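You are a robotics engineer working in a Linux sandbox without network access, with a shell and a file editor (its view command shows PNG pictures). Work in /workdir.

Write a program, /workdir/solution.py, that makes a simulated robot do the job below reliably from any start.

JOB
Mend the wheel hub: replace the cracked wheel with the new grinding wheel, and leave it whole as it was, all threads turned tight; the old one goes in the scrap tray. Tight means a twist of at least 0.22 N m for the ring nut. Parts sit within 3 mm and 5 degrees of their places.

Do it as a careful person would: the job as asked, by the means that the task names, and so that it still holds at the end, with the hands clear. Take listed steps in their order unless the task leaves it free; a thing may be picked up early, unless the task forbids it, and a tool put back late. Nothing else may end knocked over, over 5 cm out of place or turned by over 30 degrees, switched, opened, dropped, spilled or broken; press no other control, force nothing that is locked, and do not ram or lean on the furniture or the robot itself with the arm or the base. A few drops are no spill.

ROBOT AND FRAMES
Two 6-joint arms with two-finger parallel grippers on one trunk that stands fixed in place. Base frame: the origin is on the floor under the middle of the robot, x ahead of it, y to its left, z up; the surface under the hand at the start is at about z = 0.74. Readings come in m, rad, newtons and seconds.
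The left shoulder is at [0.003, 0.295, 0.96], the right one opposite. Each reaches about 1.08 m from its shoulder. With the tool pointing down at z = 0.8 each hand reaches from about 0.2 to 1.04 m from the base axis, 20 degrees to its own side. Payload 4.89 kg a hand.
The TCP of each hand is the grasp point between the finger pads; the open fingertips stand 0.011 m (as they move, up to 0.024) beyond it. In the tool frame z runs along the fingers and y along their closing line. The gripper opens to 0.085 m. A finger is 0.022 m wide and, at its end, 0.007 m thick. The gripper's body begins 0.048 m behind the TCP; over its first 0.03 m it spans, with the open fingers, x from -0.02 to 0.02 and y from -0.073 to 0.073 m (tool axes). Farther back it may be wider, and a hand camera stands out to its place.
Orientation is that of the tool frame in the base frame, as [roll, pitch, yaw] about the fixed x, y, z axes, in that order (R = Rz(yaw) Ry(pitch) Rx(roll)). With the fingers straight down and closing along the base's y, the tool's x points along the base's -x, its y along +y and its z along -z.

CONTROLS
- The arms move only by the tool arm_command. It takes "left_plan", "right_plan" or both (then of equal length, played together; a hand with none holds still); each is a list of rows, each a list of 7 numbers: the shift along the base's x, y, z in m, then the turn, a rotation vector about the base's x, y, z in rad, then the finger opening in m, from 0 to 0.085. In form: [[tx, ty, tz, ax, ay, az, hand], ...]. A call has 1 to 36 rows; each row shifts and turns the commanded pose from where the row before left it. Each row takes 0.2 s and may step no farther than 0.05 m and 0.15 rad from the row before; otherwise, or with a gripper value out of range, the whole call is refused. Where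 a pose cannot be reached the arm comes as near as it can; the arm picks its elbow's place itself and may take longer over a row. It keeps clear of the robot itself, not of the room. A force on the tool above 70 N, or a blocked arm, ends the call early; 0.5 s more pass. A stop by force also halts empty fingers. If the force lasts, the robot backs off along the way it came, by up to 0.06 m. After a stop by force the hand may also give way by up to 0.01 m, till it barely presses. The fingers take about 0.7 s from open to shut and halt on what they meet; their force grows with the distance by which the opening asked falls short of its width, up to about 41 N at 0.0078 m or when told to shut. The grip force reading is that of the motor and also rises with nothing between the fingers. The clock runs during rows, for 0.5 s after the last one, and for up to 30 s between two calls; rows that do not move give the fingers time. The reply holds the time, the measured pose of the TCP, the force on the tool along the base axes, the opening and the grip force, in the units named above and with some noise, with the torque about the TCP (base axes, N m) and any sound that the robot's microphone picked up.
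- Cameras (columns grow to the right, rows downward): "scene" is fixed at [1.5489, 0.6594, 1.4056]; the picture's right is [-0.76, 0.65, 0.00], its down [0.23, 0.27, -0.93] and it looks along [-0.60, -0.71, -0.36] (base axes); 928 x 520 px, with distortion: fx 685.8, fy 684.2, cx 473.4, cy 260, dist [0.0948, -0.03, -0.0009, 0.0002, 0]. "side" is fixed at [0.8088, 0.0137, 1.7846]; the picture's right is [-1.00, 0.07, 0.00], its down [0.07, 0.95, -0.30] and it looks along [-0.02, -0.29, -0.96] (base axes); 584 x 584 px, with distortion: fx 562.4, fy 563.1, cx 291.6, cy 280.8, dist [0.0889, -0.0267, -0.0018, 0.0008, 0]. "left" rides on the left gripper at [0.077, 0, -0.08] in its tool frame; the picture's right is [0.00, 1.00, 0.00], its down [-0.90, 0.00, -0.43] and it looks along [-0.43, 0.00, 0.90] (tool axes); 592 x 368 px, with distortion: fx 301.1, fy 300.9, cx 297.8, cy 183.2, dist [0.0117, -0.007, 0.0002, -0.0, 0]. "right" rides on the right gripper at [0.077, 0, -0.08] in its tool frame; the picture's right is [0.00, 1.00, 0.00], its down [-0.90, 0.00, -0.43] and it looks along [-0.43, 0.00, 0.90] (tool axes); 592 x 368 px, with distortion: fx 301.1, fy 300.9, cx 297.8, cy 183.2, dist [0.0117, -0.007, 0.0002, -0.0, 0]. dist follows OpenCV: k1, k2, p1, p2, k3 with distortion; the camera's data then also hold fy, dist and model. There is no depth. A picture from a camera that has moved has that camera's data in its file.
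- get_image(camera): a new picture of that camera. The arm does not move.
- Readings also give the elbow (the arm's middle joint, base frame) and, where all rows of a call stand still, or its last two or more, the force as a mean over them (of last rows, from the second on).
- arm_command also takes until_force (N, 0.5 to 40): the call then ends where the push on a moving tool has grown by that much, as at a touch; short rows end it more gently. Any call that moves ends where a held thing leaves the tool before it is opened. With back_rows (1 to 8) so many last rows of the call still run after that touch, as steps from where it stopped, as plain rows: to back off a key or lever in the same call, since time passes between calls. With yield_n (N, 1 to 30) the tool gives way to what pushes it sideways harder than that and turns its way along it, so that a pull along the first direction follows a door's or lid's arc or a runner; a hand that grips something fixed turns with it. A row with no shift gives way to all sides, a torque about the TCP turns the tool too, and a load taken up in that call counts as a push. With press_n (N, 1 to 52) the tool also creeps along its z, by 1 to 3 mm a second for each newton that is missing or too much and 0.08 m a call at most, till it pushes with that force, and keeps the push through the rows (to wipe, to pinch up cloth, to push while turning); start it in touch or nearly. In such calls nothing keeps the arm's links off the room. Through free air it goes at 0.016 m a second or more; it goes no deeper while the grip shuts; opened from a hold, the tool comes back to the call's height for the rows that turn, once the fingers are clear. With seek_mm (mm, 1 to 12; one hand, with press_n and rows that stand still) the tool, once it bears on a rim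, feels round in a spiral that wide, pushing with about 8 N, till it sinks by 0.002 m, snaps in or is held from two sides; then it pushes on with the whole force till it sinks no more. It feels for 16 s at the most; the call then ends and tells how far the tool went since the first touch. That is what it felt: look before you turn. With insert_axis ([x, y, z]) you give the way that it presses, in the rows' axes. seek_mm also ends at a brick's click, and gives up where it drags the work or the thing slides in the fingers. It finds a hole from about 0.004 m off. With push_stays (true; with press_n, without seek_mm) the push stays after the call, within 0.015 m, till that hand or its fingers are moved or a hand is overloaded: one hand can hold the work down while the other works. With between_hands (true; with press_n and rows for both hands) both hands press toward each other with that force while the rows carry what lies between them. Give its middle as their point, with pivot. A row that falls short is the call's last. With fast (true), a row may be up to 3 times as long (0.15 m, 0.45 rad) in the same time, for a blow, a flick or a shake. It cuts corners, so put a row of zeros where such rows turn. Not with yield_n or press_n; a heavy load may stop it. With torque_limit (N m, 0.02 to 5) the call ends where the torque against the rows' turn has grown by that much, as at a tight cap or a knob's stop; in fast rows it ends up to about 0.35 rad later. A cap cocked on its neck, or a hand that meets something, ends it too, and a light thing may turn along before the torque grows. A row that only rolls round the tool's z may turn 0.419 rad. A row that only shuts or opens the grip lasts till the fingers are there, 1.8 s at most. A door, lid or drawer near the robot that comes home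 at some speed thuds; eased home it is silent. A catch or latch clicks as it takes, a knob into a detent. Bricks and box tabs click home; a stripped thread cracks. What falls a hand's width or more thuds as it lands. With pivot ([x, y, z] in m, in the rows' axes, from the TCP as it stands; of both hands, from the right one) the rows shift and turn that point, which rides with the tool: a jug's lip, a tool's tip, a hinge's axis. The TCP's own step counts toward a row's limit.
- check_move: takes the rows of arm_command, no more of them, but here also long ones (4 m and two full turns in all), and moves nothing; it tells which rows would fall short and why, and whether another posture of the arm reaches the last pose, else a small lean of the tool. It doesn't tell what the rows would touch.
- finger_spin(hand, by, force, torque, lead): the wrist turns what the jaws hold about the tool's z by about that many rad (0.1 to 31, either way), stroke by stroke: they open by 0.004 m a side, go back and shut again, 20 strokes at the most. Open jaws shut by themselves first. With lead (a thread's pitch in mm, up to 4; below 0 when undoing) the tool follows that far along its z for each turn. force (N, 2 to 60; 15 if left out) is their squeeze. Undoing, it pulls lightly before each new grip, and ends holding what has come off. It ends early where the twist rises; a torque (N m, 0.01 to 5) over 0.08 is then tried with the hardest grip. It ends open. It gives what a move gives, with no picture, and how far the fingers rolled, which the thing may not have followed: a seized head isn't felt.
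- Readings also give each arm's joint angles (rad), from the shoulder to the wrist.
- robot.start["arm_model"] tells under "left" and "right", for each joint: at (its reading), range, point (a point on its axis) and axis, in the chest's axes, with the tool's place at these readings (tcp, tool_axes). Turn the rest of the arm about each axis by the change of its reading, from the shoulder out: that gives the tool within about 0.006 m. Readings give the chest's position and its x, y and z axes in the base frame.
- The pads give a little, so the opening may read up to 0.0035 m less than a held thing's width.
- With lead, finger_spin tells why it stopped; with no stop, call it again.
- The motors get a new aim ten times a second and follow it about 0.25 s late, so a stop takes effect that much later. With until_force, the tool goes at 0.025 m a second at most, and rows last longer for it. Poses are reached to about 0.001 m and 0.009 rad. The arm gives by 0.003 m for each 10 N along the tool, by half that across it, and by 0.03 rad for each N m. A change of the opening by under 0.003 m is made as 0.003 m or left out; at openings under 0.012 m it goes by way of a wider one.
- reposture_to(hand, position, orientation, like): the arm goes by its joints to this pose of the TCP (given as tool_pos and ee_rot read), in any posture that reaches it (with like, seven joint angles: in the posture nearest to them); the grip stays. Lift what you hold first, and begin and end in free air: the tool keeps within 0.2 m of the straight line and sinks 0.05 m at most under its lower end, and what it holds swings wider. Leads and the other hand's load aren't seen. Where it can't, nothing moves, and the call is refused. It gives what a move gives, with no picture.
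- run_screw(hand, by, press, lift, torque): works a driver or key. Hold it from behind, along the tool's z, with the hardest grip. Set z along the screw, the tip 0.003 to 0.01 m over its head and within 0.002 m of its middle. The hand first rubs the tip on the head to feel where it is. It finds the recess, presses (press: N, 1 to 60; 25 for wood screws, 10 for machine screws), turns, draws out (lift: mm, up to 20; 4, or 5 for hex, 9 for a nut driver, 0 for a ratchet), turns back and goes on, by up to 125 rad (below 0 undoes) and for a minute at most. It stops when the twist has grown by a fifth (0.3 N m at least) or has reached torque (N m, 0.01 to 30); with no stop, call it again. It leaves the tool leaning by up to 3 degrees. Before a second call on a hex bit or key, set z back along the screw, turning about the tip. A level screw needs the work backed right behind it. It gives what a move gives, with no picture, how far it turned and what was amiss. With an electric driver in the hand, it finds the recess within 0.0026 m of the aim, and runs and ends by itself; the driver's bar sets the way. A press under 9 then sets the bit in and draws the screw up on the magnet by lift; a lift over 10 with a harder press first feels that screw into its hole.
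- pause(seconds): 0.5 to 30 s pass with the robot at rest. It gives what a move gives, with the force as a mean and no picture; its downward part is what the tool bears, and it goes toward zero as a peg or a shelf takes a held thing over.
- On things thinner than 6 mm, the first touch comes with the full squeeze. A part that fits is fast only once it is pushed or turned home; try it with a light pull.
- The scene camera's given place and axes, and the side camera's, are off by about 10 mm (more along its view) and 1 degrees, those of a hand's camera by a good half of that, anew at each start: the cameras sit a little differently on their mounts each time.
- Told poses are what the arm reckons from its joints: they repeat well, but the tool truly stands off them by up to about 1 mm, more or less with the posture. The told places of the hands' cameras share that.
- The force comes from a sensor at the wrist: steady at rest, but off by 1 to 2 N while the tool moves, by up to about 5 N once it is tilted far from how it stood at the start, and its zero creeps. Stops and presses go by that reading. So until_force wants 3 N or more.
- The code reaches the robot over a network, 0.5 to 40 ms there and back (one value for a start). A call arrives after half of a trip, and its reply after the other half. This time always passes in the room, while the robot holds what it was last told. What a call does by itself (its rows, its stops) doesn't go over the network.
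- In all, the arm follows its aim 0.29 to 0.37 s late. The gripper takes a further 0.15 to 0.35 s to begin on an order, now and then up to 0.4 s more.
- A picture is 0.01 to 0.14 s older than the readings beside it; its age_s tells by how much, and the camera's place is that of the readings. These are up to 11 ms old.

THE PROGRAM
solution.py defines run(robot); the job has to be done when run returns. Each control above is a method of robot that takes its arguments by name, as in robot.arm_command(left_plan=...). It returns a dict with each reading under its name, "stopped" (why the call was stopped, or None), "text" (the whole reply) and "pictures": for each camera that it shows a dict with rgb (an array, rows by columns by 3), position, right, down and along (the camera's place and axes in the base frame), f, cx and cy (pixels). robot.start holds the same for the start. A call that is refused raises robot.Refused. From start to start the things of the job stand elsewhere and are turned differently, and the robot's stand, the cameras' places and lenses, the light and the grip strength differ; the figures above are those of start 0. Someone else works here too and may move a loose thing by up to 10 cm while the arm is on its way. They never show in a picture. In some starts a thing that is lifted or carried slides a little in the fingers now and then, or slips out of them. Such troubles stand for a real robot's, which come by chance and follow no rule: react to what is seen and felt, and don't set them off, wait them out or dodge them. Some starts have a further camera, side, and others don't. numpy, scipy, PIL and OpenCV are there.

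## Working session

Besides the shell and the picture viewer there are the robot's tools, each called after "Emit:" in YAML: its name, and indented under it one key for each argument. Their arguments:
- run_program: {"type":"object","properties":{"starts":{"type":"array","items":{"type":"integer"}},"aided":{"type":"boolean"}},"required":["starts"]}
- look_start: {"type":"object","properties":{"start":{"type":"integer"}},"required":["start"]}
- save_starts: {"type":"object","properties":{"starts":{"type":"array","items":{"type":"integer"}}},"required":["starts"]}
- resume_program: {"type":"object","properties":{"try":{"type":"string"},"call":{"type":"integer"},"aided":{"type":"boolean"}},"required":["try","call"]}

Start 0 reads:
t: 0.0
left_tool_pos: [0.5587, 0.0445, 1.0907]
left_ee_rot: [3.141, 0.0, 3.141]
left_contact_force: [0.0, 0.0, 0.0]
left_torque: [0.0, 0.0, 0.0]
left_width: 0.0851
left_grasp_force: 0.1
left_joint angles: [0.429, 0.284, 0.0, 1.375, 1.66, 1.571, 0.429]
left_elbow: [0.166, 0.364, 1.3679]
right_tool_pos: [0.5045, -0.3693, 1.1484]
right_ee_rot: [3.141, 0.0, 3.142]
right_contact_force: [0.0, 0.0, 0.0]
right_torque: [0.0, 0.0, 0.0]
right_width: 0.0851
right_grasp_force: 0.0
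right_joint angles: [-0.19, -0.154, 0.0, 1.698, 1.545, 1.571, -0.19]
right_elbow: [-0.0028, -0.4011, 1.38]
chest position: [-0.0, -0.0, 0.9601]
chest axes: [[1.0, 0.0, 0.0], [0.0, 1.0, 0.0], [0.0, 0.0, 1.0]]
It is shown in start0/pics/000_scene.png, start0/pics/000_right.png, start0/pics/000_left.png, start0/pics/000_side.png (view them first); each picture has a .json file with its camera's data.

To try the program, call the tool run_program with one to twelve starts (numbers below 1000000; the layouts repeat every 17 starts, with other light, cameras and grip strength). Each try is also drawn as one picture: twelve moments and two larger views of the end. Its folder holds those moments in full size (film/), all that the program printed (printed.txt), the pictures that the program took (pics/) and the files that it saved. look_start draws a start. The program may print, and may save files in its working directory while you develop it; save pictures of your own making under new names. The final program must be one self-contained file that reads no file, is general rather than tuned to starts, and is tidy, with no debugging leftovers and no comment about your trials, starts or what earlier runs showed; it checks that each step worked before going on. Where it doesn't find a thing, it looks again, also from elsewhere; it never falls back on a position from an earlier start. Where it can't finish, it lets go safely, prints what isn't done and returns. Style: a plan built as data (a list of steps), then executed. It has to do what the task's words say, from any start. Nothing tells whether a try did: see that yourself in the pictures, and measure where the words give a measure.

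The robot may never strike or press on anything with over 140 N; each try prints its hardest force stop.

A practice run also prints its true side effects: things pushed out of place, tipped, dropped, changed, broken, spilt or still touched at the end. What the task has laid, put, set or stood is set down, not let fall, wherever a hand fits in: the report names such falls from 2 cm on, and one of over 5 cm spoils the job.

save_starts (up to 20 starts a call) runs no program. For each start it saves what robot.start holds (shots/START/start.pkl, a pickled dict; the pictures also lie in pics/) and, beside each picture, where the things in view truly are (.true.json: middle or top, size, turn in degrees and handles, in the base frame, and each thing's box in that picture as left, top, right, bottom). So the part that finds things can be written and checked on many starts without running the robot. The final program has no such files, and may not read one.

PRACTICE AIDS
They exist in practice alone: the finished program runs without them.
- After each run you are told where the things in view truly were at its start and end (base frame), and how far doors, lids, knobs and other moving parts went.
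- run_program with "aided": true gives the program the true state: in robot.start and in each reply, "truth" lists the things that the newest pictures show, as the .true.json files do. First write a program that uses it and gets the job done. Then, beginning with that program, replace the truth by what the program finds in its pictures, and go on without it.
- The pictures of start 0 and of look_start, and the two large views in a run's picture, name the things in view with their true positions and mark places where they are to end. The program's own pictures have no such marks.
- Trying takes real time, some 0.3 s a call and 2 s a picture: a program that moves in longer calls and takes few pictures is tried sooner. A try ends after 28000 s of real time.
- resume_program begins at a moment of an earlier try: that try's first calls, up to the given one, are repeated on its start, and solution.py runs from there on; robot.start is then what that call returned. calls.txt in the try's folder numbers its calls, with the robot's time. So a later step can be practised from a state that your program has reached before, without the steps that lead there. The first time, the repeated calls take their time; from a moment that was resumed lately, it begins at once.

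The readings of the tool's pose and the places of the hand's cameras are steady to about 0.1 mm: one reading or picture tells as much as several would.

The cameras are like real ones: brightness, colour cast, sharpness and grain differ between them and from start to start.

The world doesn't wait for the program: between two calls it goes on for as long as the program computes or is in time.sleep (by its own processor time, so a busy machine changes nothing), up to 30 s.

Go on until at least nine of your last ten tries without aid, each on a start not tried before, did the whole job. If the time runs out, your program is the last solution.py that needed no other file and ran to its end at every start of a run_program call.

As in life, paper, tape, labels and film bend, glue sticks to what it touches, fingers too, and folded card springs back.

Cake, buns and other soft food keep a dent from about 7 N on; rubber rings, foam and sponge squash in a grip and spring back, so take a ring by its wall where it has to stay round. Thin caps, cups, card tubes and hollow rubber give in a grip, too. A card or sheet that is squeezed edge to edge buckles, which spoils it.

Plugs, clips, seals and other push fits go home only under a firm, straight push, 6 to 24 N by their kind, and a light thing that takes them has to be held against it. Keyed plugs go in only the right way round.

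```bash
cd /workdir; ls -laR . | head -50; cat start0/pics/*.json; nproc; python3 -V
```

```text
.:
total 16
drwxr-xr-x  4 agent agent 4096 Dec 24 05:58 .
drwxr-xr-x 22 root  root  4096 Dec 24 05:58 ..
drwxr-xr-x  2 agent agent 4096 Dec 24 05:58 pics
drwxr-xr-x  3 agent agent 4096 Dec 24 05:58 start0

./pics:
total 8
drwxr-xr-x 2 agent agent 4096 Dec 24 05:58 .
drwxr-xr-x 4 agent agent 4096 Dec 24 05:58 ..

./start0:
total 12
drwxr-xr-x 3 agent agent 4096 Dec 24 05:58 .
drwxr-xr-x 4 agent agent 4096 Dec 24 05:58 ..
drwxr-xr-x 2 agent agent 4096 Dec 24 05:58 pics

./start0/pics:
total 1596
drwxr-xr-x 2 agent agent   4096 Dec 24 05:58 .
drwxr-xr-x 3 agent agent   4096 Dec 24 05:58 ..
-rw-r--r-- 1 agent agent    268 Jan  1  1970 000_left.json
-rw-r--r-- 1 agent agent 250858 Jan  1  1970 000_left.png
-rw-r--r-- 1 agent agent    271 Jan  1  1970 000_right.json
-rw-r--r-- 1 agent agent 261560 Jan  1  1970 000_right.png
-rw-r--r-- 1 agent agent    274 Jan  1  1970 000_scene.json
-rw-r--r-- 1 agent agent 585729 Jan  1  1970 000_scene.png
-rw-r--r-- 1 agent agent    275 Jan  1  1970 000_side.json
-rw-r--r-- 1 agent agent 502592 Jan  1  1970 000_side.png
{"position": [0.4823, 0.0449, 1.1712], "right": [0.0006, 1.0, 0.0003], "down": [0.9027, -0.0006, 0.4304], "along": [0.4304, -0.0, -0.9027], "f": 301.1, "cx": 297.8, "cy": 183.2, "fy": 300.9, "dist": [0.0117, -0.007, 0.0002, -0.0, 0], "model": "radial", "age_s": 0.044}{"position": [0.4266, -0.3685, 1.2289], "right": [0.001, 1.0, -0.0007], "down": [0.9028, -0.0006, 0.4302], "along": [0.4302, -0.001, -0.9028], "f": 301.1, "cx": 297.8, "cy": 183.2, "fy": 300.9, "dist": [0.0117, -0.007, 0.0002, -0.0, 0], "model": "radial", "age_s": 0.034}{"position": [1.5489, 0.6594, 1.4056], "right": [-0.7628, 0.6466, 0.0], "down": [0.2323, 0.2741, -0.9332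], "along": [-0.6034, -0.7119, -0.3593], "f": 685.8, "cx": 473.4, "cy": 260.0, "fy": 684.2, "dist": [0.0948, -0.03, -0.0009, 0.0002, 0], "model": "radial", "age_s": 0.04}{"position": [0.8088, 0.0137, 1.7846], "right": [-0.9972, 0.0744, 0.0], "down": [0.0711, 0.9526, -0.2958], "along": [-0.022, -0.295, -0.9553], "f": 562.4, "cx": 291.6, "cy": 280.8, "fy": 563.1, "dist": [0.0889, -0.0267, -0.0018, 0.0008, 0], "model": "radial", "age_s": 0.039}2
Python 3.13.15
```

View /workdir/start0/pics/000_scene.png

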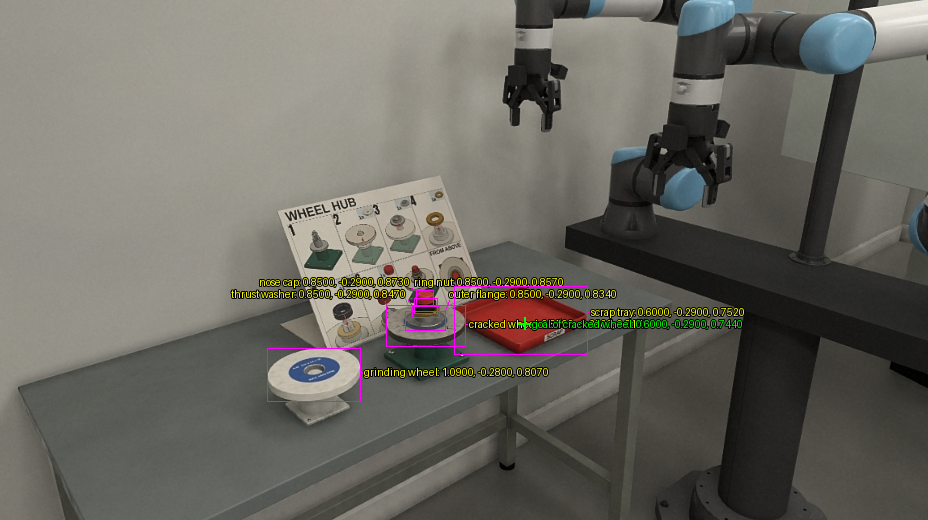

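View /workdir/start0/pics/000_right.png

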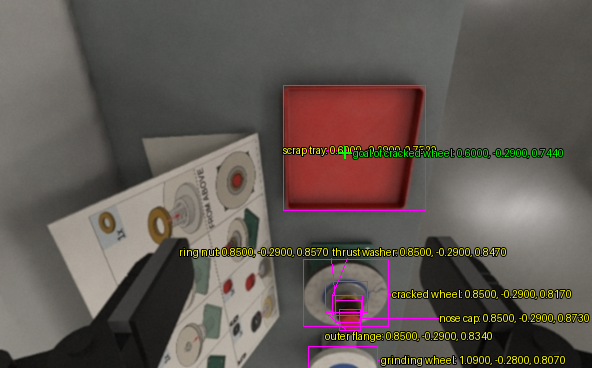

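View /workdir/start0/pics/000_left.png

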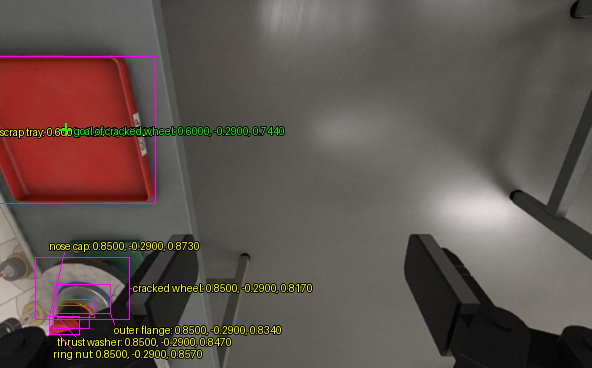

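View /workdir/start0/pics/000_side.png

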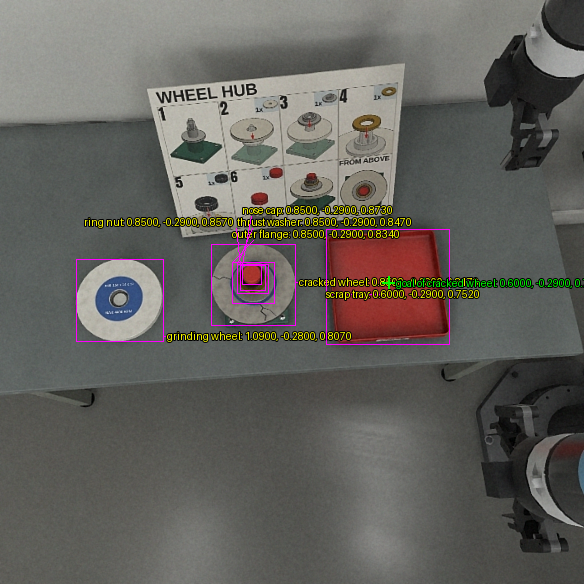

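Emit:
save_starts:
  starts: [0,1,2,3,4,5,6,7,8,9,10,11,12,13,14,15,16]

```text
shots/0: start.pkl, pics/000_scene.true.json, pics/000_right.true.json, pics/000_left.true.json, pics/000_side.true.json
shots/1: start.pkl, pics/000_scene.true.json, pics/000_right.true.json, pics/000_left.true.json, pics/000_side.true.json
shots/2: start.pkl, pics/000_scene.true.json, pics/000_right.true.json, pics/000_left.true.json, pics/000_side.true.json
shots/3: start.pkl, pics/000_scene.true.json, pics/000_right.true.json, pics/000_left.true.json, pics/000_side.true.json
shots/4: start.pkl, pics/000_scene.true.json, pics/000_right.true.json, pics/000_left.true.json, pics/000_side.true.json
shots/5: start.pkl, pics/000_scene.true.json, pics/000_right.true.json, pics/000_left.true.json, pics/000_side.true.json
shots/6: start.pkl, pics/000_scene.true.json, pics/000_right.true.json, pics/000_left.true.json, pics/000_side.true.json
shots/7: start.pkl, pics/000_scene.true.json, pics/000_right.true.json, pics/000_left.true.json, pics/000_side.true.json
shots/8: start.pkl, pics/000_scene.true.json, pics/000_right.true.json, pics/000_left.true.json, pics/000_side.true.json
shots/9: start.pkl, pics/000_scene.true.json, pics/000_right.true.json, pics/000_left.true.json, pics/000_side.true.json
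shots/10: start.pkl, pics/000_scene.true.json, pics/000_right.true.json, pics/000_left.true.json, pics/000_side.true.json
shots/11: start.pkl, pics/000_scene.true.json, pics/000_right.true.json, pics/000_left.true.json, pics/000_side.true.json
shots/12: start.pkl, pics/000_scene.true.json, pics/000_right.true.json, pics/000_left.true.json, pics/000_side.true.json
shots/13: start.pkl, pics/000_scene.true.json, pics/000_right.true.json, pics/000_left.true.json, pics/000_side.true.json
shots/14: start.pkl, pics/000_scene.true.json, pics/000_right.true.json, pics/000_left.true.json, pics/000_side.true.json
shots/15: start.pkl, pics/000_scene.true.json, pics/000_right.true.json, pics/000_left.true.json, pics/000_side.true.json
shots/16: start.pkl, pics/000_scene.true.json, pics/000_right.true.json, pics/000_left.true.json, pics/000_side.true.json
```

```bash
cd /workdir; ls shots/0 shots/0/pics; cat shots/0/pics/000_scene.true.json; echo; python3 -c "
import pickle
d=pickle.load(open('shots/0/start.pkl','rb'))
for k,v in d.items():
    if k=='pictures':
        for c,p in v.items(): print(c,{a:(b if a!='rgb' else b.shape) for a,b in p.items()})
    else: print(k,':',v)
"
```

```text
shots/0:
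pics
start.pkl

shots/0/pics:
000_left.json
000_left.png
000_left.true.json
000_right.json
000_right.png
000_right.true.json
000_scene.json
000_scene.png
000_scene.true.json
000_side.json
000_side.png
000_side.true.json
{"time_s": 0.0, "things": [{"name": "grinding wheel", "centre": [1.09, -0.28, 0.807], "size": [0.15, 0.15, 0.014], "yaw": -180.0, "tilt": 0, "foot_top_z": [0.8, 0.814], "box": [267, 348, 360, 401]}, {"name": "outer flange", "centre": [0.85, -0.29, 0.834], "size": [0.075, 0.075, 0.02], "yaw": -180.0, "tilt": 0, "foot_top_z": [0.824, 0.844], "box": [405, 311, 445, 330]}, {"name": "thrust washer", "centre": [0.85, -0.29, 0.847], "size": [0.052, 0.052, 0.006], "yaw": -180.0, "tilt": 0, "foot_top_z": [0.844, 0.85], "box": [412, 306, 439, 317]}, {"name": "ring nut", "centre": [0.85, -0.29, 0.857], "size": [0.042, 0.042, 0.014], "yaw": 180.0, "tilt": 0, "foot_top_z": [0.85, 0.864], "box": [414, 298, 437, 313]}, {"name": "nose cap", "centre": [0.85, -0.29, 0.873], "size": [0.032, 0.032, 0.016], "yaw": -180.0, "tilt": 0, "foot_top_z": [0.865, 0.881], "box": [416, 290, 433, 305]}, {"name": "cracked wheel", "centre": [0.85, -0.29, 0.817], "size": [0.15, 0.15, 0.014], "yaw": 180.0, "tilt": 0, "foot_top_z": [0.81, 0.824], "box": [386, 305, 465, 346]}, {"name": "hub tray", "top": [0.6, -0.29, 0.744], "size": [0.204, 0.204], "yaw": -180.0}, {"name": "scrap tray", "centre": [0.6, -0.29, 0.752], "size": [0.21, 0.21, 0.025], "yaw": -180.0, "tilt": 0, "foot_top_z": [0.74, 0.765], "box": [454, 286, 587, 354]}]}
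stopped : None
text : t: 0.0
left_tool_pos: [0.5587, 0.0445, 1.0907]
left_ee_rot: [3.141, 0.0, 3.141]
left_contact_force: [0.0, 0.0, 0.0]
left_torque: [0.0, 0.0, 0.0]
left_width: 0.0851
left_grasp_force: 0.1
left_joint angles: [0.429, 0.284, 0.0, 1.375, 1.66, 1.571, 0.429]
left_elbow: [0.166, 0.364, 1.3679]
right_tool_pos: [0.5045, -0.3693, 1.1484]
right_ee_rot: [3.141, 0.0, 3.142]
right_contact_force: [0.0, 0.0, 0.0]
right_torque: [0.0, 0.0, 0.0]
right_width: 0.0851
right_grasp_force: 0.0
right_joint angles: [-0.19, -0.154, 0.0, 1.698, 1.545, 1.571, -0.19]
right_elbow: [-0.0028, -0.4011, 1.38]
chest position: [-0.0, -0.0, 0.9601]
chest axes: [[1.0, 0.0, 0.0], [0.0, 1.0, 0.0], [0.0, 0.0, 1.0]]
t : 0.0
left_tool_pos : [0.5587, 0.0445, 1.0907]
left_ee_rot : [3.141, 0.0, 3.141]
left_contact_force : [0.0, 0.0, 0.0]
left_torque : [0.0, 0.0, 0.0]
left_width : 0.0851
left_grasp_force : 0.1
left_joint angles : [0.429, 0.284, 0.0, 1.375, 1.66, 1.571, 0.429]
left_elbow : [0.166, 0.364, 1.3679]
right_tool_pos : [0.5045, -0.3693, 1.1484]
right_ee_rot : [3.141, 0.0, 3.142]
right_contact_force : [0.0, 0.0, 0.0]
right_torque : [0.0, 0.0, 0.0]
right_width : 0.0851
right_grasp_force : 0.0
right_joint angles : [-0.19, -0.154, 0.0, 1.698, 1.545, 1.571, -0.19]
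right_elbow : [-0.0028, -0.4011, 1.38]
chest position : [-0.0, -0.0, 0.9601]
chest axes : [[1.0, 0.0, 0.0], [0.0, 1.0, 0.0], [0.0, 0.0, 1.0]]
scene {'position': array([1.5489, 0.6594, 1.4056]), 'right': array([-0.7628,  0.6466,  0.    ]), 'down': array([ 0.2323,  0.2741, -0.9332]), 'along': array([-0.6034, -0.7119, -0.3593]), 'f': 685.8, 'cx': 473.4, 'cy': 260.0, 'fy': 684.2, 'dist': array([ 0.0948, -0.03  , -0.0009,  0.0002,  0.    ]), 'model': 'radial', 'age_s': 0.04, 'rgb': (520, 928, 3)}
right {'position': array([ 0.4266, -0.3685,  1.2289]), 'right': array([ 1.e-03,  1.e+00, -7.e-04]), 'down': array([ 9.028e-01, -6.000e-04,  4.302e-01]), 'along': array([ 0.4302, -0.001 , -0.9028]), 'f': 301.1, 'cx': 297.8, 'cy': 183.2, 'fy': 300.9, 'dist': array([ 0.0117, -0.007 ,  0.0002, -0.    ,  0.    ]), 'model': 'radial', 'age_s': 0.034, 'rgb': (368, 592, 3)}
left {'position': array([0.4823, 0.0449, 1.1712]), 'right': array([6.e-04, 1.e+00, 3.e-04]), 'down': array([ 9.027e-01, -6.000e-04,  4.304e-01]), 'along': array([ 0.4304, -0.    , -0.9027]), 'f': 301.1, 'cx': 297.8, 'cy': 183.2, 'fy': 300.9, 'dist': array([ 0.0117, -0.007 ,  0.0002, -0.    ,  0.    ]), 'model': 'radial', 'age_s': 0.044, 'rgb': (368, 592, 3)}
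side {'position': array([0.8088, 0.0137, 1.7846]), 'right': array([-0.9972,  0.0744,  0.    ]), 'down': array([ 0.0711,  0.9526, -0.2958]), 'along': array([-0.022 , -0.295 , -0.9553]), 'f': 562.4, 'cx': 291.6, 'cy': 280.8, 'fy': 563.1, 'dist': array([ 0.0889, -0.0267, -0.0018,  0.0008,  0.    ]), 'model': 'radial', 'age_s': 0.039, 'rgb': (584, 584, 3)}
arm_model : {'left': {'at': [0.42935, 0.28484, 0.0, 1.37514, 1.65981, 1.57115, 0.42935], 'range': [[-2.96706, 2.96706], [-1.65806, 1.95477], [0.0, 0.0], [0.03491, 2.86234], [-1.15192, 4.76475], [-2.96706, 2.96706], [-3.05433, 3.05433]], 'point': [[0.06, 0.42, 0.0], [0.0026, 0.2945, 0.0], [0.0026, 0.2945, 0.0], [0.1657, 0.3639, 0.4079], [0.5207, 0.2014, 0.3729], [0.4679, 0.0859, 0.3729], [0.5588, 0.0444, 0.2729]], 'axis': [[0.0, 0.0, -1.0], [0.4162, 0.9093, 0.0], [0.0, 0.0, 0.0], [0.4162, 0.9093, 0.0], [-0.4162, -0.9093, 0.0], [0.9093, -0.4162, -0.0003], [0.0002, -0.0004, 1.0]], 'slides': [False, False, False, False, False, False, False], 'tcp': [0.5587, 0.0444, 0.1308], 'tool_axes': [[-1.0, -0.0002, 0.0002], [-0.0002, 1.0, 0.0004], [-0.0002, 0.0004, -1.0]]}, 'right': {'at': [-0.19042, -0.15376, 0.0, 1.69838, 1.54462, 1.57115, -0.19024], 'range': [[-2.96706, 2.96706], [-1.65806, 1.95477], [0.0, 0.0], [0.03491, 2.86234], [-1.15192, 4.76475], [-2.96706, 2.96706], [-3.05433, 3.05433]], 'point': [[0.06, -0.42, 0.0], [0.0861, -0.2845, 0.0], [0.0861, -0.2845, 0.0], [-0.0026, -0.4008, 0.42], [0.3822, -0.475, 0.4302], [0.4063, -0.3503, 0.4302], [0.5044, -0.3693, 0.3302]], 'axis': [[0.0, 0.0, 1.0], [0.1893, 0.9819, 0.0], [0.0, 0.0, 0.0], [0.1893, 0.9819, 0.0], [-0.1893, -0.9819, 0.0], [-0.9819, 0.1893, 0.0001], [-0.0002, -0.0004, -1.0]], 'slides': [False, False, False, False, False, False, False], 'tcp': [0.5044, -0.3693, 0.1882], 'tool_axes':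 [[-1.0, 0.0003, 0.0002], [0.0003, 1.0, -0.0004], [-0.0002, -0.0004, -1.0]]}}
```

```bash
cd /workdir; python3 -c "
import pickle,json,glob
import numpy as np
for s in range(17):
    d=pickle.load(open(f'shots/{s}/start.pkl','rb'))
    print('==',s, 'L',d['left_tool_pos'],d['left_ee_rot'],'R',d['right_tool_pos'],d['right_ee_rot'], list(d['pictures']), d['chest position'], d['pictures']['scene']['position'], d['pictures']['scene']['rgb'].shape, d['pictures']['right']['rgb'].shape,d['pictures']['right']['f'])
    seen={}
    for f in glob.glob(f'shots/{s}/pics/*.true.json'):
        for t in json.load(open(f))['things']: seen[t['name']]=t
    for n,t in seen.items(): print('   ',n,t.get('centre',t.get('top')),t['size'],t['yaw'],t.get('foot_top_z'))
"
python3 -c "
from PIL import Image
ims=[Image.open(f'/workdir/shots/{s}/pics/000_scene.png') for s in range(17)]
for k in range(3):
    M=Image.new('RGB',(928*2,520*3))
    for i,im in enumerate(ims[k*6:k*6+6]): M.paste(im,((i%2)*928,(i//2)*520))
    M.save(f'/tmp/m{k}.png')
"
```

```text
== 0 L [0.5587, 0.0445, 1.0907] [3.141, 0.0, 3.141] R [0.5045, -0.3693, 1.1484] [3.141, 0.0, 3.142] ['scene', 'right', 'left', 'side'] [-0.0, -0.0, 0.9601] [1.5489 0.6594 1.4056] (520, 928, 3) (368, 592, 3) 301.1
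    grinding wheel [1.09, -0.28, 0.807] [0.15, 0.15, 0.014] -180.0 [0.8, 0.814]
    outer flange [0.85, -0.29, 0.834] [0.075, 0.075, 0.02] -180.0 [0.824, 0.844]
    thrust washer [0.85, -0.29, 0.847] [0.052, 0.052, 0.006] -180.0 [0.844, 0.85]
    ring nut [0.85, -0.29, 0.857] [0.042, 0.042, 0.014] 180.0 [0.85, 0.864]
    nose cap [0.85, -0.29, 0.873] [0.032, 0.032, 0.016] -180.0 [0.865, 0.881]
    cracked wheel [0.85, -0.29, 0.817] [0.15, 0.15, 0.014] 180.0 [0.81, 0.824]
    hub tray [0.6, -0.29, 0.744] [0.204, 0.204] -180.0 None
    scrap tray [0.6, -0.29, 0.752] [0.21, 0.21, 0.025] -180.0 [0.74, 0.765]
== 1 L [0.546, 0.1257, 1.0633] [3.141, 0.0, 3.141] R [0.6091, -0.4174, 1.1013] [3.142, 0.0, 3.141] ['scene', 'right', 'left', 'side'] [0.0, -0.0001, 0.9598] [ 0.056  -0.083   1.2825] (520, 928, 3) (368, 592, 3) 301.1
    grinding wheel [1.09, -0.23, 0.807] [0.15, 0.15, 0.014] -180.0 [0.8, 0.814]
    outer flange [0.85, -0.24, 0.834] [0.075, 0.075, 0.02] -180.0 [0.824, 0.844]
    thrust washer [0.85, -0.24, 0.847] [0.052, 0.052, 0.006] -180.0 [0.844, 0.85]
    ring nut [0.85, -0.24, 0.857] [0.042, 0.042, 0.014] 180.0 [0.85, 0.864]
    nose cap [0.85, -0.24, 0.873] [0.032, 0.032, 0.016] -180.0 [0.865, 0.881]
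    cracked wheel [0.85, -0.24, 0.817] [0.15, 0.15, 0.014] 180.0 [0.81, 0.824]
    hub tray [0.6, -0.24, 0.744] [0.204, 0.204] -180.0 None
    scrap tray [0.6, -0.24, 0.752] [0.21, 0.21, 0.025] -180.0 [0.74, 0.765]
    leaflet [0.95, -0.49, 0.873] [0.42, 0.193, 0.265] -172.0 [0.74, 1.005]
== 2 L [0.4707, 0.0595, 1.1447] [3.141, 0.0, -3.14] R [0.5753, -0.4221, 1.1611] [3.141, 0.0, -3.142] ['scene', 'right', 'left', 'side'] [-0.0001, 0.0, 0.96] [1.4453 0.32   1.2119] (520, 928, 3) (368, 592, 3) 301.1
    grinding wheel [1.04, -0.23, 0.807] [0.15, 0.15, 0.014] -180.0 [0.8, 0.814]
    outer flange [0.8, -0.24, 0.834] [0.075, 0.075, 0.02] -180.0 [0.824, 0.844]
    thrust washer [0.8, -0.24, 0.847] [0.052, 0.052, 0.006] -180.0 [0.844, 0.85]
    ring nut [0.8, -0.24, 0.857] [0.042, 0.042, 0.014] 180.0 [0.85, 0.864]
    nose cap [0.8, -0.24, 0.873] [0.032, 0.032, 0.016] -180.0 [0.865, 0.881]
    cracked wheel [0.8, -0.24, 0.817] [0.15, 0.15, 0.014] 180.0 [0.81, 0.824]
    hub tray [0.55, -0.24, 0.744] [0.204, 0.204] -180.0 None
== 3 L [0.5944, 0.5331, 1.0908] [3.142, 0.0, -3.141] R [0.5602, -0.01, 1.0951] [3.141, 0.0, -3.142] ['scene', 'right', 'left', 'side'] [0.0001, 0.0001, 0.96] [0.9555 1.0801 1.153 ] (520, 928, 3) (368, 592, 3) 301.1
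    grinding wheel [0.969, 0.431, 0.807] [0.15, 0.15, 0.014] -135.0 [0.8, 0.814]
    outer flange [0.806, 0.255, 0.834] [0.075, 0.075, 0.02] -135.0 [0.824, 0.844]
    thrust washer [0.806, 0.255, 0.847] [0.052, 0.052, 0.006] -135.0 [0.844, 0.85]
    ring nut [0.806, 0.255, 0.857] [0.042, 0.042, 0.014] -135.0 [0.85, 0.864]
    nose cap [0.806, 0.255, 0.873] [0.032, 0.032, 0.016] -135.0 [0.865, 0.881]
    cracked wheel [0.806, 0.255, 0.817] [0.15, 0.15, 0.014] -135.0 [0.81, 0.824]
    hub tray [0.629, 0.078, 0.744] [0.204, 0.204] -135.0 None
    scrap tray [0.629, 0.078, 0.752] [0.21, 0.21, 0.025] -135.0 [0.74, 0.765]
== 4 L [0.5512, 0.1033, 1.1221] [3.142, 0.0, -3.142] R [0.4577, -0.3235, 1.149] [-3.141, 0.0, 3.142] ['scene', 'right', 'left', 'side'] [-0.0, -0.0, 0.9599] [1.7605 0.4982 1.1506] (520, 928, 3) (368, 592, 3) 301.1
    grinding wheel [1.04, -0.23, 0.807] [0.15, 0.15, 0.014] -180.0 [0.8, 0.814]
    outer flange [0.8, -0.24, 0.834] [0.075, 0.075, 0.02] -180.0 [0.824, 0.844]
    thrust washer [0.8, -0.24, 0.847] [0.052, 0.052, 0.006] -180.0 [0.844, 0.85]
    ring nut [0.8, -0.24, 0.857] [0.042, 0.042, 0.014] 180.0 [0.85, 0.864]
    nose cap [0.8, -0.24, 0.873] [0.032, 0.032, 0.016] -180.0 [0.865, 0.881]
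    cracked wheel [0.8, -0.24, 0.817] [0.15, 0.15, 0.014] 180.0 [0.81, 0.824]
    hub tray [0.55, -0.24, 0.744] [0.204, 0.204] -180.0 None
    scrap tray [0.55, -0.24, 0.752] [0.21, 0.21, 0.025] -180.0 [0.74, 0.765]
== 5 L [0.4686, 0.0732, 1.1438] [-3.141, 0.0, -3.141] R [0.5237, -0.4229, 1.0723] [-3.141, 0.0, -3.142] ['scene', 'right', 'left', 'side'] [0.0001, 0.0001, 0.9602] [1.5786 0.0821 1.1556] (520, 928, 3) (368, 592, 3) 301.1
    grinding wheel [1.04, -0.23, 0.807] [0.15, 0.15, 0.014] -180.0 [0.8, 0.814]
    outer flange [0.8, -0.24, 0.834] [0.075, 0.075, 0.02] -180.0 [0.824, 0.844]
    thrust washer [0.8, -0.24, 0.847] [0.052, 0.052, 0.006] -180.0 [0.844, 0.85]
    ring nut [0.8, -0.24, 0.857] [0.042, 0.042, 0.014] -180.0 [0.85, 0.864]
    nose cap [0.8, -0.24, 0.873] [0.032, 0.032, 0.016] -180.0 [0.865, 0.881]
    cracked wheel [0.8, -0.24, 0.817] [0.15, 0.15, 0.014] -180.0 [0.81, 0.824]
    hub tray [0.55, -0.24, 0.744] [0.204, 0.204] -180.0 None
    leaflet [0.758, -0.491, 0.873] [0.42, 0.193, 0.265] 175.0 [0.74, 1.005]
    scrap tray [0.55, -0.24, 0.752] [0.21, 0.21, 0.025] -180.0 [0.74, 0.765]
== 6 L [0.4721, 0.043, 1.1491] [-3.141, 0.0, 3.142] R [0.4665, -0.5428, 1.1337] [3.141, 0.002, 3.141] ['scene', 'right', 'left', 'side'] [-0.0001, -0.0001, 0.96] [1.4401 0.2843 1.265 ] (520, 928, 3) (368, 592, 3) 301.1
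    grinding wheel [1.04, -0.33, 0.807] [0.15, 0.15, 0.014] -180.0 [0.8, 0.814]
    outer flange [0.8, -0.34, 0.834] [0.075, 0.075, 0.02] -180.0 [0.824, 0.844]
    thrust washer [0.8, -0.34, 0.847] [0.052, 0.052, 0.006] -180.0 [0.844, 0.85]
    ring nut [0.8, -0.34, 0.857] [0.042, 0.042, 0.014] -180.0 [0.85, 0.864]
    nose cap [0.8, -0.34, 0.873] [0.032, 0.032, 0.016] -180.0 [0.865, 0.881]
    cracked wheel [0.8, -0.34, 0.817] [0.15, 0.15, 0.014] -180.0 [0.81, 0.824]
    hub tray [0.55, -0.34, 0.744] [0.204, 0.204] -180.0 None
    scrap tray [0.55, -0.34, 0.752] [0.21, 0.21, 0.025] -180.0 [0.74, 0.765]
== 7 L [0.5606, -0.0091, 1.0773] [3.142, 0.0, -3.141] R [0.6168, -0.4469, 1.0606] [3.141, 0.002, 3.14] ['scene', 'right', 'left', 'side'] [0.0, 0.0001, 0.96] [1.5046 0.2346 1.1311] (520, 928, 3) (368, 592, 3) 301.1
    grinding wheel [1.09, -0.28, 0.807] [0.15, 0.15, 0.014] -180.0 [0.8, 0.814]
    outer flange [0.85, -0.29, 0.834] [0.075, 0.075, 0.02] -180.0 [0.824, 0.844]
    thrust washer [0.85, -0.29, 0.847] [0.052, 0.052, 0.006] -180.0 [0.844, 0.85]
    ring nut [0.85, -0.29, 0.857] [0.042, 0.042, 0.014] -180.0 [0.85, 0.864]
    nose cap [0.85, -0.29, 0.873] [0.032, 0.032, 0.016] -180.0 [0.865, 0.881]
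    cracked wheel [0.85, -0.29, 0.817] [0.15, 0.15, 0.014] -180.0 [0.81, 0.824]
    hub tray [0.6, -0.29, 0.744] [0.204, 0.204] -180.0 None
    leaflet [0.825, -0.533, 0.873] [0.42, 0.193, 0.265] -176.0 [0.74, 1.005]
    scrap tray [0.6, -0.29, 0.752] [0.21, 0.21, 0.025] -180.0 [0.74, 0.765]
== 8 L [0.6003, 0.1029, 1.0704] [3.142, 0.004, -3.14] R [0.4497, -0.4466, 1.0868] [3.142, 0.0, 3.141] ['scene', 'right', 'left', 'side'] [0.0001, 0.0001, 0.9602] [0.0138 0.1909 1.1944] (520, 928, 3) (368, 592, 3) 301.1
    grinding wheel [1.09, -0.28, 0.807] [0.15, 0.15, 0.014] -180.0 [0.8, 0.814]
    outer flange [0.85, -0.29, 0.834] [0.075, 0.075, 0.02] -180.0 [0.824, 0.844]
    thrust washer [0.85, -0.29, 0.847] [0.052, 0.052, 0.006] -180.0 [0.844, 0.85]
    ring nut [0.85, -0.29, 0.857] [0.042, 0.042, 0.014] -180.0 [0.85, 0.864]
    nose cap [0.85, -0.29, 0.873] [0.032, 0.032, 0.016] -180.0 [0.865, 0.881]
    cracked wheel [0.85, -0.29, 0.817] [0.15, 0.15, 0.014] -180.0 [0.81, 0.824]
    hub tray [0.6, -0.29, 0.744] [0.204, 0.204] -180.0 None
    scrap tray [0.6, -0.29, 0.752] [0.21, 0.21, 0.025] -180.0 [0.74, 0.765]
    leaflet [0.749, -0.518, 0.873] [0.42, 0.193, 0.265] -178.0 [0.74, 1.005]
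== 9 L [0.5566, 0.067, 1.0786] [3.14, 0.0, 3.142] R [0.4834, -0.4457, 1.092] [3.142, 0.0, -3.14] ['scene', 'right', 'left', 'side'] [0.0002, -0.0001, 0.96] [1.5544 0.1333 1.1029] (520, 928, 3) (368, 592, 3) 301.1
    grinding wheel [1.04, -0.23, 0.807] [0.15, 0.15, 0.014] -180.0 [0.8, 0.814]
    outer flange [0.8, -0.24, 0.834] [0.075, 0.075, 0.02] -180.0 [0.824, 0.844]
    thrust washer [0.8, -0.24, 0.847] [0.052, 0.052, 0.006] -180.0 [0.844, 0.85]
    ring nut [0.8, -0.24, 0.857] [0.042, 0.042, 0.014] -180.0 [0.85, 0.864]
    nose cap [0.8, -0.24, 0.873] [0.032, 0.032, 0.016] -180.0 [0.865, 0.881]
    cracked wheel [0.8, -0.24, 0.817] [0.15, 0.15, 0.014] -180.0 [0.81, 0.824]
    hub tray [0.55, -0.24, 0.744] [0.204, 0.204] -180.0 None
    scrap tray [0.55, -0.24, 0.752] [0.21, 0.21, 0.025] -180.0 [0.74, 0.765]
== 10 L [0.5544, 0.0769, 1.0784] [3.142, 0.0, -3.141] R [0.4447, -0.3413, 1.1647] [-3.141, 0.0, 3.141] ['scene', 'right', 'left', 'side'] [0.0, -0.0002, 0.9601] [1.6546 0.0125 1.2032] (520, 928, 3) (368, 592, 3) 301.1
    grinding wheel [1.09, -0.18, 0.807] [0.15, 0.15, 0.014] -180.0 [0.8, 0.814]
    outer flange [0.85, -0.19, 0.834] [0.075, 0.075, 0.02] -180.0 [0.824, 0.844]
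    thrust washer [0.85, -0.19, 0.847] [0.052, 0.052, 0.006] -180.0 [0.844, 0.85]
    ring nut [0.85, -0.19, 0.857] [0.042, 0.042, 0.014] 180.0 [0.85, 0.864]
    nose cap [0.85, -0.19, 0.873] [0.032, 0.032, 0.016] -180.0 [0.865, 0.881]
    cracked wheel [0.85, -0.19, 0.817] [0.15, 0.15, 0.014] 180.0 [0.81, 0.824]
    hub tray [0.6, -0.19, 0.744] [0.204, 0.204] -180.0 None
    scrap tray [0.6, -0.19, 0.752] [0.21, 0.21, 0.025] -180.0 [0.74, 0.765]
== 11 L [0.5536, 0.0862, 1.0592] [3.141, 0.0, 3.142] R [0.5544, -0.4245, 1.165] [-3.142, 0.0, 3.142] ['scene', 'right', 'left', 'side'] [0.0001, -0.0, 0.9599] [1.4605 0.3271 1.1983] (520, 928, 3) (368, 592, 3) 301.1
    grinding wheel [1.09, -0.28, 0.807] [0.15, 0.15, 0.014] -180.0 [0.8, 0.814]
    outer flange [0.85, -0.29, 0.834] [0.075, 0.075, 0.02] -180.0 [0.824, 0.844]
    thrust washer [0.85, -0.29, 0.847] [0.052, 0.052, 0.006] -180.0 [0.844, 0.85]
    ring nut [0.85, -0.29, 0.857] [0.042, 0.042, 0.014] 180.0 [0.85, 0.864]
    nose cap [0.85, -0.29, 0.873] [0.032, 0.032, 0.016] -180.0 [0.865, 0.881]
    cracked wheel [0.85, -0.29, 0.817] [0.15, 0.15, 0.014] 180.0 [0.81, 0.824]
    hub tray [0.6, -0.29, 0.744] [0.204, 0.204] -180.0 None
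    scrap tray [0.6, -0.29, 0.752] [0.21, 0.21, 0.025] -180.0 [0.74, 0.765]
== 12 L [0.4725, 0.0366, 1.1105] [3.142, 0.0, 3.138] R [0.532, -0.426, 1.1439] [-3.14, 0.002, -3.141] ['scene', 'right', 'left', 'side'] [-0.0001, -0.0003, 0.96] [1.3981 0.3373 1.1968] (520, 928, 3) (368, 592, 3) 301.1
    grinding wheel [1.04, -0.28, 0.807] [0.15, 0.15, 0.014] -180.0 [0.8, 0.814]
    outer flange [0.8, -0.29, 0.834] [0.075, 0.075, 0.02] -180.0 [0.824, 0.844]
    thrust washer [0.8, -0.29, 0.847] [0.052, 0.052, 0.006] -180.0 [0.844, 0.85]
    ring nut [0.8, -0.29, 0.857] [0.042, 0.042, 0.014] 180.0 [0.85, 0.864]
    nose cap [0.8, -0.29, 0.873] [0.032, 0.032, 0.016] -180.0 [0.865, 0.881]
    cracked wheel [0.8, -0.29, 0.817] [0.15, 0.15, 0.014] 180.0 [0.81, 0.824]
    hub tray [0.55, -0.29, 0.744] [0.204, 0.204] -180.0 None
    scrap tray [0.55, -0.29, 0.752] [0.21, 0.21, 0.025] -180.0 [0.74, 0.765]
== 13 L [0.4744, -0.0089, 1.1577] [3.14, 0.0, -3.138] R [0.4819, -0.4027, 1.0953] [-3.14, 0.002, -3.142] ['scene', 'right', 'left', 'side'] [0.0002, -0.0001, 0.96] [1.5072 0.2459 1.2683] (520, 928, 3) (368, 592, 3) 301.1
    grinding wheel [1.09, -0.28, 0.807] [0.15, 0.15, 0.014] -180.0 [0.8, 0.814]
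    outer flange [0.85, -0.29, 0.834] [0.075, 0.075, 0.02] -180.0 [0.824, 0.844]
    thrust washer [0.85, -0.29, 0.847] [0.052, 0.052, 0.006] -180.0 [0.844, 0.85]
    ring nut [0.85, -0.29, 0.857] [0.042, 0.042, 0.014] -180.0 [0.85, 0.864]
    nose cap [0.85, -0.29, 0.873] [0.032, 0.032, 0.016] -180.0 [0.865, 0.881]
    cracked wheel [0.85, -0.29, 0.817] [0.15, 0.15, 0.014] -180.0 [0.81, 0.824]
    hub tray [0.6, -0.29, 0.744] [0.204, 0.204] -180.0 None
    scrap tray [0.6, -0.29, 0.752] [0.21, 0.21, 0.025] -180.0 [0.74, 0.765]
== 14 L [0.4746, 0.4897, 1.1071] [3.142, 0.0, 3.142] R [0.5599, 0.0292, 1.0573] [3.141, 0.0, -3.14] ['scene', 'right', 'left', 'side'] [0.0, -0.0001, 0.9599] [0.7829 1.5086 1.2053] (520, 928, 3) (368, 592, 3) 301.1
    grinding wheel [0.933, 0.467, 0.807] [0.15, 0.15, 0.014] -135.0 [0.8, 0.814]
    outer flange [0.771, 0.29, 0.834] [0.075, 0.075, 0.02] -135.0 [0.824, 0.844]
    thrust washer [0.771, 0.29, 0.847] [0.052, 0.052, 0.006] -135.0 [0.844, 0.85]
    ring nut [0.771, 0.29, 0.857] [0.042, 0.042, 0.014] -135.0 [0.85, 0.864]
    nose cap [0.771, 0.29, 0.873] [0.032, 0.032, 0.016] -135.0 [0.865, 0.881]
    cracked wheel [0.771, 0.29, 0.817] [0.15, 0.15, 0.014] -135.0 [0.81, 0.824]
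    hub tray [0.594, 0.113, 0.744] [0.204, 0.204] -135.0 None
    scrap tray [0.594, 0.113, 0.752] [0.21, 0.21, 0.025] -135.0 [0.74, 0.765]
    leaflet [0.864, 0.011, 0.873] [0.42, 0.193, 0.265] -133.0 [0.74, 1.005]
== 15 L [0.507, 0.4282, 1.1648] [-3.14, 0.0, 3.141] R [0.5503, -0.1044, 1.0615] [3.142, -0.002, 3.142] ['scene', 'right', 'left', 'side'] [-0.0, -0.0001, 0.9601] [0.8917 1.0771 1.2052] (520, 928, 3) (368, 592, 3) 301.1
    grinding wheel [0.969, 0.431, 0.807] [0.15, 0.15, 0.014] -135.0 [0.8, 0.814]
    outer flange [0.806, 0.255, 0.834] [0.075, 0.075, 0.02] -135.0 [0.824, 0.844]
    thrust washer [0.806, 0.255, 0.847] [0.052, 0.052, 0.006] -135.0 [0.844, 0.85]
    ring nut [0.806, 0.255, 0.857] [0.042, 0.042, 0.014] -135.0 [0.85, 0.864]
    nose cap [0.806, 0.255, 0.873] [0.032, 0.032, 0.016] -135.0 [0.865, 0.881]
    cracked wheel [0.806, 0.255, 0.817] [0.15, 0.15, 0.014] -135.0 [0.81, 0.824]
    hub tray [0.629, 0.078, 0.744] [0.204, 0.204] -135.0 None
    scrap tray [0.629, 0.078, 0.752] [0.21, 0.21, 0.025] -135.0 [0.74, 0.765]
== 16 L [0.4744, 0.0109, 1.13] [-3.142, 0.002, -3.14] R [0.463, -0.3728, 1.0958] [-3.142, 0.0, -3.14] ['scene', 'right', 'left', 'side'] [0.0001, 0.0001, 0.96] [1.8508 0.2842 1.1907] (520, 928, 3) (368, 592, 3) 301.1
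    grinding wheel [1.04, -0.28, 0.807] [0.15, 0.15, 0.014] -180.0 [0.8, 0.814]
    outer flange [0.8, -0.29, 0.834] [0.075, 0.075, 0.02] -180.0 [0.824, 0.844]
    thrust washer [0.8, -0.29, 0.847] [0.052, 0.052, 0.006] -180.0 [0.844, 0.85]
    ring nut [0.8, -0.29, 0.857] [0.042, 0.042, 0.014] -180.0 [0.85, 0.864]
    nose cap [0.8, -0.29, 0.873] [0.032, 0.032, 0.016] -180.0 [0.865, 0.881]
    cracked wheel [0.8, -0.29, 0.817] [0.15, 0.15, 0.014] -180.0 [0.81, 0.824]
    hub tray [0.55, -0.29, 0.744] [0.204, 0.204] -180.0 None
    scrap tray [0.55, -0.29, 0.752] [0.21, 0.21, 0.025] -180.0 [0.74, 0.765]
```

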